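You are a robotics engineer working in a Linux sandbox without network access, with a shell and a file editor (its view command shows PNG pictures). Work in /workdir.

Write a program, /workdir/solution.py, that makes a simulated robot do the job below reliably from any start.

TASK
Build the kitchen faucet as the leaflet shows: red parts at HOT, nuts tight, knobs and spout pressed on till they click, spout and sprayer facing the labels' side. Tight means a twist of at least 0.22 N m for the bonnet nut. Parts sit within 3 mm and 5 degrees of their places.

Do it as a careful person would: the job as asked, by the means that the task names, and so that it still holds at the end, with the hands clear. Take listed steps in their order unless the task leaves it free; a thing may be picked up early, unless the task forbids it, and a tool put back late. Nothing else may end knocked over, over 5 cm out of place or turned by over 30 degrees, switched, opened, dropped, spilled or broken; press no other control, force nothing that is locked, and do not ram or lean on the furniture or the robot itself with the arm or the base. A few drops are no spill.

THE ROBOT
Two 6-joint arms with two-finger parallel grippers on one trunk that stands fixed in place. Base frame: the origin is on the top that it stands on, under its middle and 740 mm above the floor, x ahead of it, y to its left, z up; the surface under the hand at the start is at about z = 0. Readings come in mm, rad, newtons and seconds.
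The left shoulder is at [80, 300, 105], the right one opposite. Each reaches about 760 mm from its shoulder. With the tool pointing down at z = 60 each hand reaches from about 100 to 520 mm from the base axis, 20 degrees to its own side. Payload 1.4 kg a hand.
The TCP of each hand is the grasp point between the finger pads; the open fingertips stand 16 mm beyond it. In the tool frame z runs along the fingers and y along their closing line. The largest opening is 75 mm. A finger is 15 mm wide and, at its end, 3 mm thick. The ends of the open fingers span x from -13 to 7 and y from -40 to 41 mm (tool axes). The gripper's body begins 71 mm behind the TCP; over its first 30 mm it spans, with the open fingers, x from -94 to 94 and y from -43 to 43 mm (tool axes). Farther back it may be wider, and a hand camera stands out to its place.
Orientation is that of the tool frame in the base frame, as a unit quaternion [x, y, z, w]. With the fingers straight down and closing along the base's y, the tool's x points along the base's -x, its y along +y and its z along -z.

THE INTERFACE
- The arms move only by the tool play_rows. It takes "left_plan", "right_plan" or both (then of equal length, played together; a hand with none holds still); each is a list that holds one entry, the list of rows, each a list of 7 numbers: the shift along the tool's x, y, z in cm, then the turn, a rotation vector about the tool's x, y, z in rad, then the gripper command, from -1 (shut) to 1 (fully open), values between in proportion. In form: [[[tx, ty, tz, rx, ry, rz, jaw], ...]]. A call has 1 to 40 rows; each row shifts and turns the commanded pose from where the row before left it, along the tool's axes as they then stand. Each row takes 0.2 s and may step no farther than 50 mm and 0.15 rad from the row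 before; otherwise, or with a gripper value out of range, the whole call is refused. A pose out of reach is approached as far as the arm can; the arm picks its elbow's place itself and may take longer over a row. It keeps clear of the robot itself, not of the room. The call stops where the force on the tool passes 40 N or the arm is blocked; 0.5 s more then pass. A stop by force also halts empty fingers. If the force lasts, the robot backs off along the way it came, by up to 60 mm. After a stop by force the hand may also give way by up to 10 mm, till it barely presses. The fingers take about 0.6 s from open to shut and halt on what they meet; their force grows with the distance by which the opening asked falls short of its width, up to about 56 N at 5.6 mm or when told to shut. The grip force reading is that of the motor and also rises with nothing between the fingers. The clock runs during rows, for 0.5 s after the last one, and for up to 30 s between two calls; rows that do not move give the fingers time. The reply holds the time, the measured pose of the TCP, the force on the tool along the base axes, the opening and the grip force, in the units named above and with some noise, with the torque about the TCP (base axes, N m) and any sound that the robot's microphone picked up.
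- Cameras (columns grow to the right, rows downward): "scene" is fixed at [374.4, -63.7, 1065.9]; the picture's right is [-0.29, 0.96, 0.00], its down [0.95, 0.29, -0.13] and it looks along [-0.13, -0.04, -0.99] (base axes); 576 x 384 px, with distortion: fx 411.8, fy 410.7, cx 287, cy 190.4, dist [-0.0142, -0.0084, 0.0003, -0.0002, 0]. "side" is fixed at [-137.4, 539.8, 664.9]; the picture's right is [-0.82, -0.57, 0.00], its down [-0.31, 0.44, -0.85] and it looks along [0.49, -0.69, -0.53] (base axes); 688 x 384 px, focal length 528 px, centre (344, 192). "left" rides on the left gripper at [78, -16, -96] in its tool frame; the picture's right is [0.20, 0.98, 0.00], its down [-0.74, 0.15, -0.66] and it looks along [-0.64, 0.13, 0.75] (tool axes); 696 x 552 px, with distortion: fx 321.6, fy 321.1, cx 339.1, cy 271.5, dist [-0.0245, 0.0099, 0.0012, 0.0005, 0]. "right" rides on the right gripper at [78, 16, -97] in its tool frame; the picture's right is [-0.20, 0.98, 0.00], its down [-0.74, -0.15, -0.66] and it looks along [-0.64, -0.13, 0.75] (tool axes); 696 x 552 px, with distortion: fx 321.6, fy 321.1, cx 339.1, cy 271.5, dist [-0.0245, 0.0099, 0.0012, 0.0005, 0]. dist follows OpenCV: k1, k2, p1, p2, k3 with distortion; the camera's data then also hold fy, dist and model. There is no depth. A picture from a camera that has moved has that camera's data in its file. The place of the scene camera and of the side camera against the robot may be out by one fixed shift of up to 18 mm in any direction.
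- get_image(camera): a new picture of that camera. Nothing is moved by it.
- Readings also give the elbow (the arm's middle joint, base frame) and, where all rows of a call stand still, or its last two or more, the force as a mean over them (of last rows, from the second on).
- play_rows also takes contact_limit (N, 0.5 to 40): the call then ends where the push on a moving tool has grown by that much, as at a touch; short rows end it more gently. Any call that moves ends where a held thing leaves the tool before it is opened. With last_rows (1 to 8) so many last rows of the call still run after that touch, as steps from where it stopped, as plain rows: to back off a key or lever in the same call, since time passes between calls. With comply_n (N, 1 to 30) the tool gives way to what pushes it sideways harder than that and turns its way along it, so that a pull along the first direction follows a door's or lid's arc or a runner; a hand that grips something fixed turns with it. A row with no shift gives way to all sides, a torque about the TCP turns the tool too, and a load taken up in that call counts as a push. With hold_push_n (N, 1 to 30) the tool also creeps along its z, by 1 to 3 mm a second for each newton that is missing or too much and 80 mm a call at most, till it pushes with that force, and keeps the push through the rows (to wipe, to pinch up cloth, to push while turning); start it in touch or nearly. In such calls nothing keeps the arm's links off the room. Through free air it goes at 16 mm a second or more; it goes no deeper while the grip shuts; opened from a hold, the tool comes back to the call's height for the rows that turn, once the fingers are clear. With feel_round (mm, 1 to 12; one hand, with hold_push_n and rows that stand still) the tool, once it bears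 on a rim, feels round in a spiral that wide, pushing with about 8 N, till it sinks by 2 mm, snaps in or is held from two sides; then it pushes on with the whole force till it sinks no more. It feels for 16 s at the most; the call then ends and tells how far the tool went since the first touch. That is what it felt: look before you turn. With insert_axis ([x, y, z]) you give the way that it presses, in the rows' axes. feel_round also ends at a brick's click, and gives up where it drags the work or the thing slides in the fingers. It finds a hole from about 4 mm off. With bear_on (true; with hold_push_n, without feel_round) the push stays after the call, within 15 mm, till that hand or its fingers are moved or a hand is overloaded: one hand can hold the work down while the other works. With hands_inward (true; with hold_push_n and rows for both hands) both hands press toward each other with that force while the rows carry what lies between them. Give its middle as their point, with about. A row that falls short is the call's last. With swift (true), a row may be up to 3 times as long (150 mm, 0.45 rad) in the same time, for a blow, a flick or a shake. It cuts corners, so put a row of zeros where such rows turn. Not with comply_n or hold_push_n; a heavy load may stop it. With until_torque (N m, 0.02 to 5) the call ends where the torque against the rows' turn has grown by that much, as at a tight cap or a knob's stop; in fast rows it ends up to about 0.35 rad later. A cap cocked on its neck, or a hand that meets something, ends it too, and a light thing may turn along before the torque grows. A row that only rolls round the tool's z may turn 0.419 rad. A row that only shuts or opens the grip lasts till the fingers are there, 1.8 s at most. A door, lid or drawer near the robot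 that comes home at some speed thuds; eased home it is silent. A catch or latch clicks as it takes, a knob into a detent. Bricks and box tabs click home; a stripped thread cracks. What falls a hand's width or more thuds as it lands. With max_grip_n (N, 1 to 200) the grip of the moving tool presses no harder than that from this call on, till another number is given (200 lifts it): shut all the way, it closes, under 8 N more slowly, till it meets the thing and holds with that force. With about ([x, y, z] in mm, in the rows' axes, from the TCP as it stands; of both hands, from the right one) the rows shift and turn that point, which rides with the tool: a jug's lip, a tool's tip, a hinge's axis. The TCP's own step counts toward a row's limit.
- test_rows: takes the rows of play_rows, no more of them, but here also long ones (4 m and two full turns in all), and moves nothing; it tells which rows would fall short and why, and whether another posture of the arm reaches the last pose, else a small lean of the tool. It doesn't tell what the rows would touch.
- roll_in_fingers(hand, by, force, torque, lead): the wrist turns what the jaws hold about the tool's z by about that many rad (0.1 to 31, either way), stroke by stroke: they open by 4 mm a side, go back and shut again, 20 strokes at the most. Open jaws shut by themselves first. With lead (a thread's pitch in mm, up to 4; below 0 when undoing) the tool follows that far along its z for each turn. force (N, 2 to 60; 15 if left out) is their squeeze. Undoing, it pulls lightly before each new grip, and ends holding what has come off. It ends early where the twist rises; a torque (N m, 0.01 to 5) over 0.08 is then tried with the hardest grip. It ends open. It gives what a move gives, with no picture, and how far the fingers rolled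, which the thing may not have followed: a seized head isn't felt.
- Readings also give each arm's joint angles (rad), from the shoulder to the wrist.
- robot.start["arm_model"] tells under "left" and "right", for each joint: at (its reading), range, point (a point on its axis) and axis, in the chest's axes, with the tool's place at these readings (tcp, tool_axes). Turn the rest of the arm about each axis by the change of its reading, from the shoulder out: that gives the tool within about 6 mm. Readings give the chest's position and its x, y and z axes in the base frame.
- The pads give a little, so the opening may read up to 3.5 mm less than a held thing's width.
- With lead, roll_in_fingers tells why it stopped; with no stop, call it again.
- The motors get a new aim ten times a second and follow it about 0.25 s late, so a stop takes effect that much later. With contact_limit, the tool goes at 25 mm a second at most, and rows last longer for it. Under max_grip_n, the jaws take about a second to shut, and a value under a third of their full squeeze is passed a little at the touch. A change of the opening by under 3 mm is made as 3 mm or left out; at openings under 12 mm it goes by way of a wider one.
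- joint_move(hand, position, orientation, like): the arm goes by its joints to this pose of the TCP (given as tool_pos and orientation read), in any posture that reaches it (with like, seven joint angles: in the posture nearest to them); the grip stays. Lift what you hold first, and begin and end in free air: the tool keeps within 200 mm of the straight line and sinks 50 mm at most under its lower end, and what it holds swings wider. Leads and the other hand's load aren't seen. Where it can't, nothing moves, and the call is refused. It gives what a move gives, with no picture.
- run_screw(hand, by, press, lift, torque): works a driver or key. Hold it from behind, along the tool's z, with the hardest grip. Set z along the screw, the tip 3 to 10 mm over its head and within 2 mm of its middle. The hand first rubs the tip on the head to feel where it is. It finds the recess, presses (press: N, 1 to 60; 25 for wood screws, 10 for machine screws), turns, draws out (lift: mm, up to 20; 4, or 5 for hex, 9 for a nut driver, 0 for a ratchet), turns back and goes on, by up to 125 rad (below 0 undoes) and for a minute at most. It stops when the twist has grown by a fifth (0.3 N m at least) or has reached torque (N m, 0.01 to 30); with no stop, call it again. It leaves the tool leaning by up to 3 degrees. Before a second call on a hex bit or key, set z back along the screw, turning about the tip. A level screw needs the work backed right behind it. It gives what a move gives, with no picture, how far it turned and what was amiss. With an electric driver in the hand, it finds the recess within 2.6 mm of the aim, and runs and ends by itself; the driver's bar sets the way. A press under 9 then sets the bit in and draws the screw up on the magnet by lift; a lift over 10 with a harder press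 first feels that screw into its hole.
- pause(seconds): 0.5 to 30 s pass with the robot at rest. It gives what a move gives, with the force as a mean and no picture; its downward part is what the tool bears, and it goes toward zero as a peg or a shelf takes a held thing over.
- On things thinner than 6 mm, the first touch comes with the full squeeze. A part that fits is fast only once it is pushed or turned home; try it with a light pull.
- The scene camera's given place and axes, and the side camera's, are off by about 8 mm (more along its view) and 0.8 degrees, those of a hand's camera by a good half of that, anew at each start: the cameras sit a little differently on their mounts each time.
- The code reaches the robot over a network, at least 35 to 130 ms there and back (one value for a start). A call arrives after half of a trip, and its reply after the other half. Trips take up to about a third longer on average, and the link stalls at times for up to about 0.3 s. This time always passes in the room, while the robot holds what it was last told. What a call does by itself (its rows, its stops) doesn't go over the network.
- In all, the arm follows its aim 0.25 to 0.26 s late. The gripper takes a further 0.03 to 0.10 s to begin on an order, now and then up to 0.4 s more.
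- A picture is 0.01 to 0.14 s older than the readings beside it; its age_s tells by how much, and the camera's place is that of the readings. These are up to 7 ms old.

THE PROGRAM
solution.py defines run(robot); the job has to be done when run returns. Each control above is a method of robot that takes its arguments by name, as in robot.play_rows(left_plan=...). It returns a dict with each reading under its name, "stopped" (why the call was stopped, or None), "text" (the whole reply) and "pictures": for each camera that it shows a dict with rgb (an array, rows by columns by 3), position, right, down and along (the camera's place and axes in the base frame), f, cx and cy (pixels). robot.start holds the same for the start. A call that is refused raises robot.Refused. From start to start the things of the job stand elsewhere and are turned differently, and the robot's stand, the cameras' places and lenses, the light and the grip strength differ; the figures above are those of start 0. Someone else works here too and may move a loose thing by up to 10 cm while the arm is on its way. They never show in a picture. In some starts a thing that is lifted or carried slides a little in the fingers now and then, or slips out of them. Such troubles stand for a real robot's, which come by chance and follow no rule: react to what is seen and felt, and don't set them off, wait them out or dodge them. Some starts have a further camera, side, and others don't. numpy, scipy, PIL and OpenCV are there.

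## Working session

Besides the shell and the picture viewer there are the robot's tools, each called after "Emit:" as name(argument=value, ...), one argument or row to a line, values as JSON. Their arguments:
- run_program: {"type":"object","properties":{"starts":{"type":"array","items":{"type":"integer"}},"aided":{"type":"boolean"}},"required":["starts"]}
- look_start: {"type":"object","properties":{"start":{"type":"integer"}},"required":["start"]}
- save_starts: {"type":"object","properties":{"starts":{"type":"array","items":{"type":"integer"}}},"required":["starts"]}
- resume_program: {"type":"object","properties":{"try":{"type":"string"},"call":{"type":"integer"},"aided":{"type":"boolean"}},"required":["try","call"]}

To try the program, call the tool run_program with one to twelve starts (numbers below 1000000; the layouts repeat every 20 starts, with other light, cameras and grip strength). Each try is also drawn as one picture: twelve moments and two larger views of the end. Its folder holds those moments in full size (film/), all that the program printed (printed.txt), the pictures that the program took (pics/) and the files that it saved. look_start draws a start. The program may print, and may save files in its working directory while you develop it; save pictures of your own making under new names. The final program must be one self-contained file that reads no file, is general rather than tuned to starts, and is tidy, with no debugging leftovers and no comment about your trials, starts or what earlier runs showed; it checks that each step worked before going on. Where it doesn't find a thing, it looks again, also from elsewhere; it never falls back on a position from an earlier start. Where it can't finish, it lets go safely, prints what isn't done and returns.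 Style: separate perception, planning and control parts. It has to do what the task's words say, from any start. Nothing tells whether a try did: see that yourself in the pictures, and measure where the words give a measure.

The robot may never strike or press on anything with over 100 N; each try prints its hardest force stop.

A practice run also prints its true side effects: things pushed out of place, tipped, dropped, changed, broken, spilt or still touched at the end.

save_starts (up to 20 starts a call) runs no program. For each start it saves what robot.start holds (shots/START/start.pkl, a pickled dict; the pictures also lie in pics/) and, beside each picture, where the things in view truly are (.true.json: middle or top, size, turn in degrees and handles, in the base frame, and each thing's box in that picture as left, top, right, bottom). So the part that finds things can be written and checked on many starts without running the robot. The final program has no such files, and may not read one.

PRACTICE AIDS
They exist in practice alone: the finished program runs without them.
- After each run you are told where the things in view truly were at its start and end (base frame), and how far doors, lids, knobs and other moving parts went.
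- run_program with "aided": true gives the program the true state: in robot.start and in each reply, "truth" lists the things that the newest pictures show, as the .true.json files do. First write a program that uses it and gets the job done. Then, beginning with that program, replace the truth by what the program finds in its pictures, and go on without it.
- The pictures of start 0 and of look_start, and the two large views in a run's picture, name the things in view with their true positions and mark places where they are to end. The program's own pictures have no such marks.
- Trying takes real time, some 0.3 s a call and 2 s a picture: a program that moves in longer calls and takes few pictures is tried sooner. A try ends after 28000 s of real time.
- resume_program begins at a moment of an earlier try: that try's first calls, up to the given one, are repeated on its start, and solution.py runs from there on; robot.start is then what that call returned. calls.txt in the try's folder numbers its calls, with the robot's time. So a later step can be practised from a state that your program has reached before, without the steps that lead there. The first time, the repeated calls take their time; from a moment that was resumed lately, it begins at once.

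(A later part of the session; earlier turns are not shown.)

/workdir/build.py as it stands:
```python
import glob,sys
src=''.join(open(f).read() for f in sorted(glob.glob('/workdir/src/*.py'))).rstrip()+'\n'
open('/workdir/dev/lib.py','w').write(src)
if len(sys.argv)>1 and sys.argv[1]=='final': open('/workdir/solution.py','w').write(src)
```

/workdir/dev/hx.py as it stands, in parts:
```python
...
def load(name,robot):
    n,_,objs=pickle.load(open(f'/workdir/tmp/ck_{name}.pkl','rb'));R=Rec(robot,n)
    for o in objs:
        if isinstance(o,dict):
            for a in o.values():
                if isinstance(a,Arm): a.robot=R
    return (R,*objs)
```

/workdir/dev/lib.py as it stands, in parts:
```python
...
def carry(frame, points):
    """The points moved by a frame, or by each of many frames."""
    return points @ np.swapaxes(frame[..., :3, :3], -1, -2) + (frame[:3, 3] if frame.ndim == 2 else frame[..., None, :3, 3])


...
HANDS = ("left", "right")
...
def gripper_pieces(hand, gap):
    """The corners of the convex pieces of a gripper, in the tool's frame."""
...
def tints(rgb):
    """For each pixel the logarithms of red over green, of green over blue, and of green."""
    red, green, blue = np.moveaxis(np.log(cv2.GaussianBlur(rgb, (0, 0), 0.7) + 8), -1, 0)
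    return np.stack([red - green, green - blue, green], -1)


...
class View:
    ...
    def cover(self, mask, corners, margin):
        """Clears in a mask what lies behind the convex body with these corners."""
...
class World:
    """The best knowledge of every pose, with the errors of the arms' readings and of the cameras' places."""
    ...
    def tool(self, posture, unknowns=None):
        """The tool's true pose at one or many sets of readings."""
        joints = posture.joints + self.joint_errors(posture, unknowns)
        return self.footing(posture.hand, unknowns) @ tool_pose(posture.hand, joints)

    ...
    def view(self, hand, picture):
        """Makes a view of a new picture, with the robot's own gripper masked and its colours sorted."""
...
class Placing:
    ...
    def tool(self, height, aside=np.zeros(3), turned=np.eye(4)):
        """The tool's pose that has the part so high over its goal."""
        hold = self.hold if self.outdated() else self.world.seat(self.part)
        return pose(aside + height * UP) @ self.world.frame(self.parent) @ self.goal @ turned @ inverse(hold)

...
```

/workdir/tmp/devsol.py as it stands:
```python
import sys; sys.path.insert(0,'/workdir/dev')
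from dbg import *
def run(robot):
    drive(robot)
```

```bash
cd /workdir && cat > tmp/c2.py <<'E'
import sys;sys.path[:0]=['/workdir/dev']
from hx import *
import glob
rows=[];M={}
st=pickle.load(open('shots/0/start.pkl','rb'));W=World(st)
for h in HANDS:
    v=W.view(h,st['pictures'][h]);m=np.ones_like(v.clear)
    for piece in gripper_pieces(h,75): v.cover(m,carry(W.tool(v.posture),piece),1)
    M[h]=cv2.erode(1-m,np.ones((41,41)))>0,cv2.erode(m,np.ones((41,41)))>0
seen=set()
for d in sorted(glob.glob('runs/05[5789]*/pics'))+sorted(glob.glob('shots/*/pics')):
    s=int(d.split('/')[1].split('start')[-1])
    if s in seen: continue
    seen.add(s)
    for h in HANDS:
        im=cv2.imread(f'{d}/000_{h}.png')[...,::-1].astype(np.float32);t=tints(im);g=np.median(t[M[h][0]],0)
        y=im.mean(2);res=y-cv2.GaussianBlur(y,(0,0),1.0);noise=1.48*np.median(np.abs(res[M[h][0]]))
        def grad(s_): b=cv2.GaussianBlur(y,(0,0),s_);return np.percentile(np.hypot(*np.gradient(b)),99.5)
        rows.append((s,h[0],d[0]=='r',g[0],g[1],g[0]+g[1],g[0]-g[1],np.percentile(y[M[h][1]],70),noise,grad(0.6)/grad(3.)))
for k,name in enumerate(['u','v','u+v','u-v','bright','noise','sharp'],3):
    r=sorted(rows,key=lambda r:r[k]);f=lambda x:'%d%s%s %.2f'%(x[0],x[1],'*'*x[2],x[k]);ran=[x[k] for x in rows if x[2]]
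    print(name,'med %.2f'%r[len(r)//2][k],'ran %.2f..%.2f'%(min(ran),max(ran)),'| low',', '.join(map(f,r[:4])),'| high',', '.join(map(f,r[:-5:-1])))
E
python3 tmp/c2.py
```

```text
u med 0.06 ran -0.21..0.13 | low 1027r* -0.21, 1003r* -0.13, 2083r -0.11, 2100l -0.08 | high 2071l 0.24, 56l 0.19, 2017r 0.16, 2114l 0.16
v med 0.05 ran -0.11..0.15 | low 1027r* -0.11, 2075r -0.10, 2019r -0.10, 1003r* -0.09 | high 2098l 0.16, 1017l* 0.15, 54l 0.14, 52l 0.14
u+v med 0.10 ran -0.32..0.24 | low 1027r* -0.32, 1003r* -0.22, 2083r -0.19, 2087r -0.15 | high 2071l 0.37, 56l 0.30, 2098l 0.28, 52l 0.28
u-v med 0.02 ran -0.10..0.09 | low 1027r* -0.10, 2032r -0.07, 2003r -0.05, 2081r -0.05 | high 2019r 0.12, 2109r 0.12, 2082r 0.12, 2071l 0.10
bright med 100.33 ran 75.00..134.00 | low 2031r 61.33, 2003r 64.00, 3r 68.33, 51r 70.67 | high 2093l 152.00, 57l 143.33, 2051l 142.00, 2097l 141.67
noise med 1.12 ran 0.57..2.09 | low 2116l 0.54, 2082r 0.54, 2076r 0.55, 2075r 0.55 | high 910l* 2.09, 2064r 2.08, 1010l* 2.04, 2044l 2.02
sharp med 2.79 ran 2.15..3.60 | low 51r 1.85, 2091r 2.00, 2051r 2.02, 2031r 2.08 | high 47l 3.69, 5r 3.66, 2005r 3.64, 2085r 3.63
```

```bash
cd /workdir && python3 build.py final && cp solution.py tmp/final_060.py && rm -rf tmp/src_ctx15c && cp -r src tmp/src_ctx15c && awk 'length>135' solution.py | wc -l && cp tmp/devsol.py solution.py
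```

```text
0
```

Emit:
run_program(
  starts=[1027,2071,51,2093,2019,2003],
)

```text
start 1027: the program ran to its end; ended at 1072 s after 574 calls; force stops 0; side effects: none; picture: runs/066_start1027/film.png
truly, at the start (base frame, mm): deck plate middle [230.0, -209.0, 13.0], turned 64.0 degrees; red cartridge middle [431.0, -298.0, 27.0], turned 175.0 degrees; blue cartridge middle [162.0, 53.0, 27.0], turned -27.0 degrees; spout ring middle [73.0, -462.0, 8.0], turned -96.0 degrees; side sprayer middle [424.0, -627.0, 60.0], turned -159.0 degrees; bonnet nut middle [109.0, -97.0, 6.0], turned 112.0 degrees; red knob middle [355.0, -42.0, 19.0], turned -84.0 degrees; bonnet nut middle [266.0, -2.0, 6.0], turned 82.0 degrees; blue knob middle [491.0, -58.0, 19.0], turned 115.0 degrees; spout middle [374.0, -484.0, 101.0], turned 173.0 degrees; panel cover middle [345.0, 145.0, 30.0], turned -180.0 degrees; cover rest middle [345.0, 145.0, 9.0], turned -90.0 degrees; faucet leaflet middle [614.0, -325.0, 133.0], turned -90.0 degrees; panel leaflet middle [614.0, 420.0, 133.0], turned -90.0 degrees; parts holder middle [312.0, -537.0, 15.0], turned -97.0 degrees
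truly, at the end (base frame, mm): deck plate middle [374.0, -294.0, 58.0], turned -90.0 degrees; red cartridge middle [375.0, -194.0, 80.0], turned -92.0 degrees; blue cartridge middle [375.0, -397.0, 80.0], turned 87.0 degrees; spout ring middle [375.0, -295.0, 78.0], turned -110.0 degrees; side sprayer middle [370.0, -467.0, 89.0], turned -90.0 degrees; bonnet nut middle [375.0, -397.0, 77.0], turned -109.0 degrees; red knob middle [375.0, -194.0, 107.0], turned -68.0 degrees; bonnet nut middle [375.0, -193.0, 77.0], turned 136.0 degrees; blue knob middle [375.0, -397.0, 107.0], turned 24.0 degrees; spout middle [316.0, -295.0, 149.0], turned -90.0 degrees; parts holder middle [312.0, -539.0, 15.0], turned -98.0 degrees
DONE surveys 1 |

start 2071: the program ran to its end; ended at 1272 s after 665 calls; force stops 0; side effects: none; picture: runs/066_start2071/film.png
truly, at the start (base frame, mm): deck plate middle [254.0, -13.0, 13.0], turned -66.0 degrees; red cartridge middle [361.0, 159.0, 27.0], turned -18.0 degrees; blue cartridge middle [493.0, 222.0, 27.0], turned -111.0 degrees; spout ring middle [260.0, -185.0, 8.0], turned -101.0 degrees; side sprayer middle [378.0, -395.0, 60.0], turned 140.0 degrees; bonnet nut middle [101.0, 79.0, 6.0], turned -12.0 degrees; red knob middle [441.0, -24.0, 19.0], turned 25.0 degrees; bonnet nut middle [224.0, 228.0, 6.0], turned -171.0 degrees; blue knob middle [451.0, 141.0, 19.0], turned 6.0 degrees; spout middle [347.0, -256.0, 101.0], turned 166.0 degrees; panel cover middle [345.0, 395.0, 30.0], turned -180.0 degrees; cover rest middle [345.0, 395.0, 9.0], turned -90.0 degrees; parts holder middle [279.0, -302.0, 15.0], turned -104.0 degrees; faucet leaflet middle [604.0, -114.0, 133.0], turned -88.0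 degrees; panel leaflet middle [614.0, 670.0, 133.0], turned -90.0 degrees
truly, at the end (base frame, mm): deck plate middle [375.0, -46.0, 58.0], turned -90.0 degrees; red cartridge middle [375.0, 57.0, 80.0], turned 87.0 degrees; blue cartridge middle [375.0, -147.0, 80.0], turned -93.0 degrees; spout ring middle [375.0, -45.0, 78.0], turned -85.0 degrees; side sprayer middle [369.0, -217.0, 89.0], turned -90.0 degrees; bonnet nut middle [375.0, -147.0, 77.0], turned -111.0 degrees; red knob middle [375.0, 57.0, 107.0], turned -35.0 degrees; bonnet nut middle [375.0, 57.0, 77.0], turned 126.0 degrees; blue knob middle [375.0, -147.0, 107.0], turned 34.0 degrees; spout middle [316.0, -46.0, 149.0], turned -89.0 degrees; panel cover middle [345.0, 395.0, 30.0], turned -180.0 degrees; cover rest middle [345.0, 395.0, 9.0], turned -90.0 degrees
DONE surveys 2 |

start 51: the program ran to its end; ended at 1227 s after 655 calls; force stops 0; side effects: none; picture: runs/066_start51/film.png
truly, at the start (base frame, mm): deck plate middle [254.0, -13.0, 13.0], turned -66.0 degrees; red cartridge middle [361.0, 159.0, 27.0], turned -18.0 degrees; blue cartridge middle [493.0, 222.0, 27.0], turned -111.0 degrees; spout ring middle [260.0, -185.0, 8.0], turned -101.0 degrees; side sprayer middle [378.0, -395.0, 60.0], turned 140.0 degrees; bonnet nut middle [101.0, 79.0, 6.0], turned -12.0 degrees; red knob middle [441.0, -24.0, 19.0], turned 25.0 degrees; bonnet nut middle [224.0, 228.0, 6.0], turned -171.0 degrees; blue knob middle [451.0, 141.0, 19.0], turned 6.0 degrees; spout middle [347.0, -256.0, 101.0], turned 166.0 degrees; panel cover middle [345.0, 395.0, 30.0], turned -180.0 degrees; cover rest middle [345.0, 395.0, 9.0], turned -90.0 degrees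; parts holder middle [279.0, -302.0, 15.0], turned -104.0 degrees; faucet leaflet middle [604.0, -114.0, 133.0], turned -88.0 degrees; panel leaflet middle [614.0, 670.0, 133.0], turned -90.0 degrees
truly, at the end (base frame, mm): deck plate middle [374.0, -46.0, 58.0], turned -90.0 degrees; red cartridge middle [375.0, 56.0, 80.0], turned -93.0 degrees; blue cartridge middle [375.0, -147.0, 80.0], turned -93.0 degrees; spout ring middle [375.0, -45.0, 78.0], turned -100.0 degrees; side sprayer middle [369.0, -217.0, 89.0], turned -90.0 degrees; bonnet nut middle [375.0, -147.0, 77.0], turned -97.0 degrees; red knob middle [375.0, 56.0, 107.0], turned -35.0 degrees; bonnet nut middle [375.0, 57.0, 77.0], turned 110.0 degrees; blue knob middle [375.0, -147.0, 107.0], turned 14.0 degrees; spout middle [316.0, -45.0, 149.0], turned -90.0 degrees; panel cover middle [345.0, 395.0, 30.0], turned -180.0 degrees; cover rest middle [345.0, 395.0, 9.0], turned -90.0 degrees
DONE surveys 1 |

start 2093: the program ran to its end; ended at 1532 s after 818 calls; force stops 0; side effects: none; picture: runs/066_start2093/film.png
truly, at the start (base frame, mm): deck plate middle [162.0, -111.0, 13.0], turned 75.0 degrees; red cartridge middle [420.0, -16.0, 27.0], turned 169.0 degrees; blue cartridge middle [78.0, 52.0, 27.0], turned 8.0 degrees; spout ring middle [175.0, -294.0, 8.0], turned 78.0 degrees; side sprayer middle [338.0, -497.0, 60.0], turned 112.0 degrees; bonnet nut middle [197.0, 79.0, 6.0], turned -71.0 degrees; red knob middle [397.0, 55.0, 19.0], turned 148.0 degrees; bonnet nut middle [133.0, 152.0, 6.0], turned -9.0 degrees; blue knob middle [283.0, 151.0, 19.0], turned -145.0 degrees; spout middle [363.0, -332.0, 101.0], turned -160.0 degrees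; panel cover middle [295.0, 295.0, 30.0], turned -180.0 degrees; cover rest middle [295.0, 295.0, 9.0], turned -90.0 degrees; parts holder middle [332.0, -408.0, 15.0], turned -70.0 degrees; faucet leaflet middle [568.0, -135.0, 133.0], turned -90.0 degrees; panel leaflet middle [564.0, 570.0, 133.0], turned -90.0 degrees
truly, at the end (base frame, mm): deck plate middle [325.0, -144.0, 58.0], turned 90.0 degrees; red cartridge middle [325.0, -44.0, 80.0], turned 87.0 degrees; blue cartridge middle [325.0, -246.0, 80.0], turned -93.0 degrees; spout ring middle [325.0, -145.0, 78.0], turned -151.0 degrees; side sprayer middle [319.0, -317.0, 89.0], turned -89.0 degrees; bonnet nut middle [325.0, -247.0, 77.0], turned -120.0 degrees; red knob middle [325.0, -44.0, 107.0], turned 178.0 degrees; bonnet nut middle [325.0, -43.0, 77.0], turned -79.0 degrees; blue knob middle [325.0, -246.0, 107.0], turned 94.0 degrees; spout middle [266.0, -146.0, 149.0], turned -89.0 degrees; parts holder middle [331.0, -407.0, 15.0], turned -69.0 degrees; panel cover middle [295.0, 295.0, 30.0], turned -180.0 degrees
DONE surveys 4 | deck plate: stopped in row 4 (right hand): the held thing left the tool; the commanded pose is now the measure | spout: the spout does not go into its place

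start 2019: the program ran to its end; ended at 1000 s after 508 calls; force stops 0; side effects: none; picture: runs/066_start2019/film.png
truly, at the start (base frame, mm): deck plate middle [271.0, -187.0, 13.0], turned -96.0 degrees; red cartridge middle [156.0, -175.0, 27.0], turned -41.0 degrees; blue cartridge middle [175.0, -54.0, 27.0], turned 123.0 degrees; spout ring middle [151.0, -301.0, 8.0], turned 90.0 degrees; side sprayer middle [178.0, -443.0, 66.0], turned -55.0 degrees; bonnet nut middle [171.0, 19.0, 6.0], turned -28.0 degrees; red knob middle [423.0, -21.0, 19.0], turned -102.0 degrees; bonnet nut middle [165.0, 99.0, 6.0], turned 177.0 degrees; blue knob middle [538.0, 32.0, 19.0], turned 58.0 degrees; spout middle [308.0, -431.0, 101.0], turned 155.0 degrees; panel cover middle [345.0, 245.0, 30.0], turned -180.0 degrees; cover rest middle [345.0, 245.0, 9.0], turned -90.0 degrees; faucet leaflet middle [571.0, -295.0, 133.0], turned -93.0 degrees; parts holder middle [232.0, -463.0, 15.0], turned -115.0 degrees; panel leaflet middle [614.0, 520.0, 133.0], turned -90.0 degrees
truly, at the end (base frame, mm): deck plate middle [376.0, -195.0, 58.0], turned -90.0 degrees; blue cartridge middle [375.0, -297.0, 80.0], turned 88.0 degrees; spout ring middle [375.0, -195.0, 78.0], turned -136.0 degrees; side sprayer middle [370.0, -367.0, 89.0], turned -90.0 degrees; bonnet nut middle [375.0, -297.0, 77.0], turned -122.0 degrees; red knob middle [375.0, -94.0, 107.0], turned -103.0 degrees; bonnet nut middle [375.0, -93.0, 77.0], turned -169.0 degrees; blue knob middle [375.0, -297.0, 107.0], turned -1.0 degrees; spout middle [316.0, -195.0, 149.0], turned -90.0 degrees; parts holder middle [232.0, -463.0, 15.0], turned -115.0 degrees
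DONE surveys 1 |

start 2003: the program ran to its end; ended at 1262 s after 614 calls; force stops 0; side effects: none; picture: runs/066_start2003/film.png
truly, at the start (base frame, mm): deck plate middle [183.0, -95.0, 13.0], turned -136.0 degrees; red cartridge middle [355.0, 224.0, 27.0], turned 99.0 degrees; blue cartridge middle [210.0, 213.0, 27.0], turned -21.0 degrees; spout ring middle [195.0, -291.0, 8.0], turned 132.0 degrees; side sprayer middle [289.0, -357.0, 60.0], turned 148.0 degrees; bonnet nut middle [274.0, 262.0, 6.0], turned 23.0 degrees; red knob middle [316.0, 120.0, 19.0], turned 88.0 degrees; bonnet nut middle [191.0, 156.0, 6.0], turned -161.0 degrees; blue knob middle [440.0, 251.0, 19.0], turned 20.0 degrees; spout middle [387.0, -250.0, 100.0], turned -178.0 degrees; parts holder middle [334.0, -313.0, 15.0], turned -88.0 degrees; panel cover middle [295.0, 395.0, 30.0], turned -180.0 degrees; cover rest middle [295.0, 395.0, 9.0], turned -90.0 degrees; faucet leaflet middle [564.0, -47.0, 133.0], turned -90.0 degrees; panel leaflet middle [564.0, 670.0, 133.0], turned -90.0 degrees
truly, at the end (base frame, mm): deck plate middle [326.0, -45.0, 58.0], turned -90.0 degrees; red cartridge middle [325.0, 57.0, 80.0], turned 87.0 degrees; blue cartridge middle [325.0, -146.0, 80.0], turned -93.0 degrees; spout ring middle [325.0, -45.0, 78.0], turned 42.0 degrees; side sprayer middle [319.0, -217.0, 89.0], turned -91.0 degrees; bonnet nut middle [325.0, 57.0, 77.0], turned 7.0 degrees; red knob middle [325.0, 57.0, 107.0], turned 109.0 degrees; bonnet nut middle [325.0, -147.0, 77.0], turned 136.0 degrees; blue knob middle [325.0, -146.0, 107.0], turned -26.0 degrees; spout middle [266.0, -46.0, 149.0], turned -89.0 degrees;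 panel cover middle [295.0, 395.0, 30.0], turned -180.0 degrees; cover rest middle [295.0, 395.0, 9.0], turned -90.0 degrees
DONE surveys 2 | deck plate: the deck plate is stuck, or slid in the fingers
```

```bash
cd /workdir && ls runs | tail -20 && grep "STEP\|!!" runs/066_start2093/log.txt | head -60
```

```text
057_start1006
057_start1007
058_start1002
058_start1009
058_start1011
058_start1012
058_start1013
058_start1016
059_start1010
059_start1017
059_start1018
059_start1027
059_start1029
059_start1033
066_start1027
066_start2003
066_start2019
066_start2071
066_start2093
066_start51
[0 0s] STEP 0 deck plate
[44 106s] !! deck plate: stopped in row 4 (right hand): the held thing left the tool; the commanded pose is now the measured one
[122 293s] STEP 1 red cartridge
[155 360s] STEP 2 blue cartridge
[186 412s] STEP 3 bonnet nut
[300 653s] STEP 4 bonnet nut
[405 860s] STEP 5 red knob
[449 916s] STEP 6 blue knob
[495 976s] STEP 7 spout ring
[527 1019s] STEP 8 spout
[627 1182s] !! spout: the spout does not go into its place
[763 1395s] STEP 9 side sprayer
[809 1491s] STEP 10 spout
[813 1508s] STEP 11 side sprayer
```

```bash
cd /workdir && python3 build.py final && cmp solution.py tmp/final_060.py; wc solution.py; wc -l src/*
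```

```text
  2747  17244 148285 solution.py
    16 src/00_head.py
   118 src/10_geometry.py
   200 src/15_solids.py
    74 src/20_kit.py
   166 src/22_arm_model.py
   110 src/30_view.py
   156 src/32_belief.py
   316 src/34_world.py
   360 src/36_find.py
   200 src/45_parts.py
   272 src/50_plan.py
   182 src/60_arm.py
   577 src/70_job.py
  2747 total
```

```bash
cd /workdir && ./lg 066_start2093 575 640 -s | cut -c1-230 | head -120
```

```text
575 pair 0.17 0.52 twins 0
575 see spo .31 3.6/1.4; spo .29 15.9/5.4; spo .37 0.8/0.5; spo .40 11.4/2.9; spo .45 26.7/9.8; spo .41 19.1/6.4; spo .22 0.0/0.0; spo .25 0.0/0.0; spo .47 10.2/2.6; spo .49 
575 RIM spout [0.5 -0.2 27.9] -> [-4.6 -0.7 23.3]
579 pair 0.20 0.42 twins 0
579 see spo .42 3.6/1.5; spo .33 7.5/3.1; spo .31 15.5/5.1; kno .87 0.4/0.1; kno .69 0.1/0.0
581 >> row 3 (right): touch
582 >> row 3 (right): touch
583 >> row 3 (right): touch
583 felt [-11.3 -8.6 19.7] [0.7 -0.7 0.0] F [-1.3, 0.4, -0.8]
584 pair 0.21 0.42 0.71 twins 0
584 see spo .42 1.3/0.3; spo .48 3.8/2.4; spo .42 0.6/0.4; kno .77 0.7/0.1; kno .53 0.1/0.0
584 RIM spout [-10.4 -5.9 18.2] -> [-10.4 -5.9 18.2]
590 pair 0.23 0.40 0.73 twins 0
590 see spo .36 1.2/0.4; spo .41 6.0/1.4; spo .38 1.3/0.7; spo .26 0.0/0.0; spo .28 0.0/0.0; spo .29 0.0/0.0; spo .35 0.0/0.0; spo .43 3.1/1.9; spo .39 0.0/0.0; spo .30 0.0/0
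594 >> row 3 (right): touch
595 >> row 3 (right): touch
595 felt [-8.2 -5.8 24.8] [0.7 -1.1 0.0] F [-0.6, 0.2, -1.3]
596 pair 0.27 0.38 0.73 twins 0
596 see spo .44 3.1/1.7; spo .45 13.9/5.8; spo .47 0.5/0.6; kno .88 0.5/0.1; kno .65 0.1/0.0
596 RIM spout [-8.2 -1.4 22.4] -> [-8.2 -1.4 22.4]
602 pair 0.14 0.34 0.72 twins 0
602 see spo .38 1.4/0.4; spo .40 2.8/0.7; spo .42 1.1/0.6; spo .31 0.0/0.0; spo .34 0.0/0.0; spo .36 0.0/0.0; spo .26 0.0/0.0; spo .42 2.0/0.6; spo .35 0.0/0.0; spo .26 0.0/0
605 >> row 4 (right): touch
606 >> row 3 (right): touch
606 felt [-6.7 -4.4 24.5] [0.4 -1.2 0.3] F [-0.2, 0.6, -0.8]
607 pair 0.14 0.32 0.68 twins 0
607 see spo .45 1.0/0.2; spo .48 0.9/0.3; spo .38 0.7/0.6; kno .90 0.5/0.1; kno .51 0.2/0.0
607 RIM spout [-2.5 -5.5 22.7] -> [-2.4 -5.5 22.6]
612 pair 0.19 0.25 0.52 twins 0
612 see spo .36 0.7/0.2; spo .44 1.9/0.7; spo .39 1.1/0.6; spo .31 0.0/0.0; spo .33 0.0/0.0; spo .39 0.0/0.0; spo .28 0.0/0.0; spo .43 4.3/1.6; spo .30 0.0/0.0; spo .28 0.0/0
614 >> row 3 (right): touch
615 >> row 3 (right): touch
615 felt [-7.0 -3.9 24.2] [0.8 -0.9 0.3] F [-1.3, -0.8, -1.1]
616 pair 0.18 0.25 0.47 twins 0
616 see spo .52 0.7/0.4; spo .49 15.9/6.4; spo .51 0.6/0.4; kno .90 0.3/0.0; kno .52 0.1/0.0
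616 RIM spout [-1.8 -2.6 22.3] -> [-1.8 -2.6 22.4]
622 pair 0.15 0.17 0.38 0.78 twins 0
622 see spo .41 0.4/0.1; spo .39 3.8/1.2; spo .40 0.5/0.2; kno .89 1.3/0.2; kno .70 0.0/0.0
624 >> row 3 (right): touch
625 >> row 3 (right): touch
625 felt [-5.7 -4.7 23.3] [0.4 -1.3 -0.0] F [-0.9, -0.1, -1.9]
626 pair 0.12 0.18 0.42 0.74 twins 0
626 see spo .49 0.6/0.2; spo .50 0.7/0.3; spo .49 0.8/0.3; kno .77 0.2/0.0; kno .60 0.1/0.0
626 RIM spout [-6.3 -2.6 21.5] -> [-6.3 -2.5 22.0]
627 !! spout: the spout does not go into its place
631 pair 0.20 0.14 0.35 0.65 twins 1
631 see spo .42 0.3/0.1; spo .42 0.8/0.3; spo .42 0.3/0.2; spr .56 0.7/1.4
635 pair 0.24 0.15 0.33 0.59 0.86 twins 1
635 see spo .43 0.3/0.1; spo .41 0.4/0.1; spo .41 0.3/0.1; spr .53 0.2/0.1
639 pair 0.22 0.11 0.38 0.68 0.85 twins 1
639 see spo .43 0.1/0.0; spo .43 0.1/0.0; spo .42 0.1/0.0; spr .53 0.9/0.5
```

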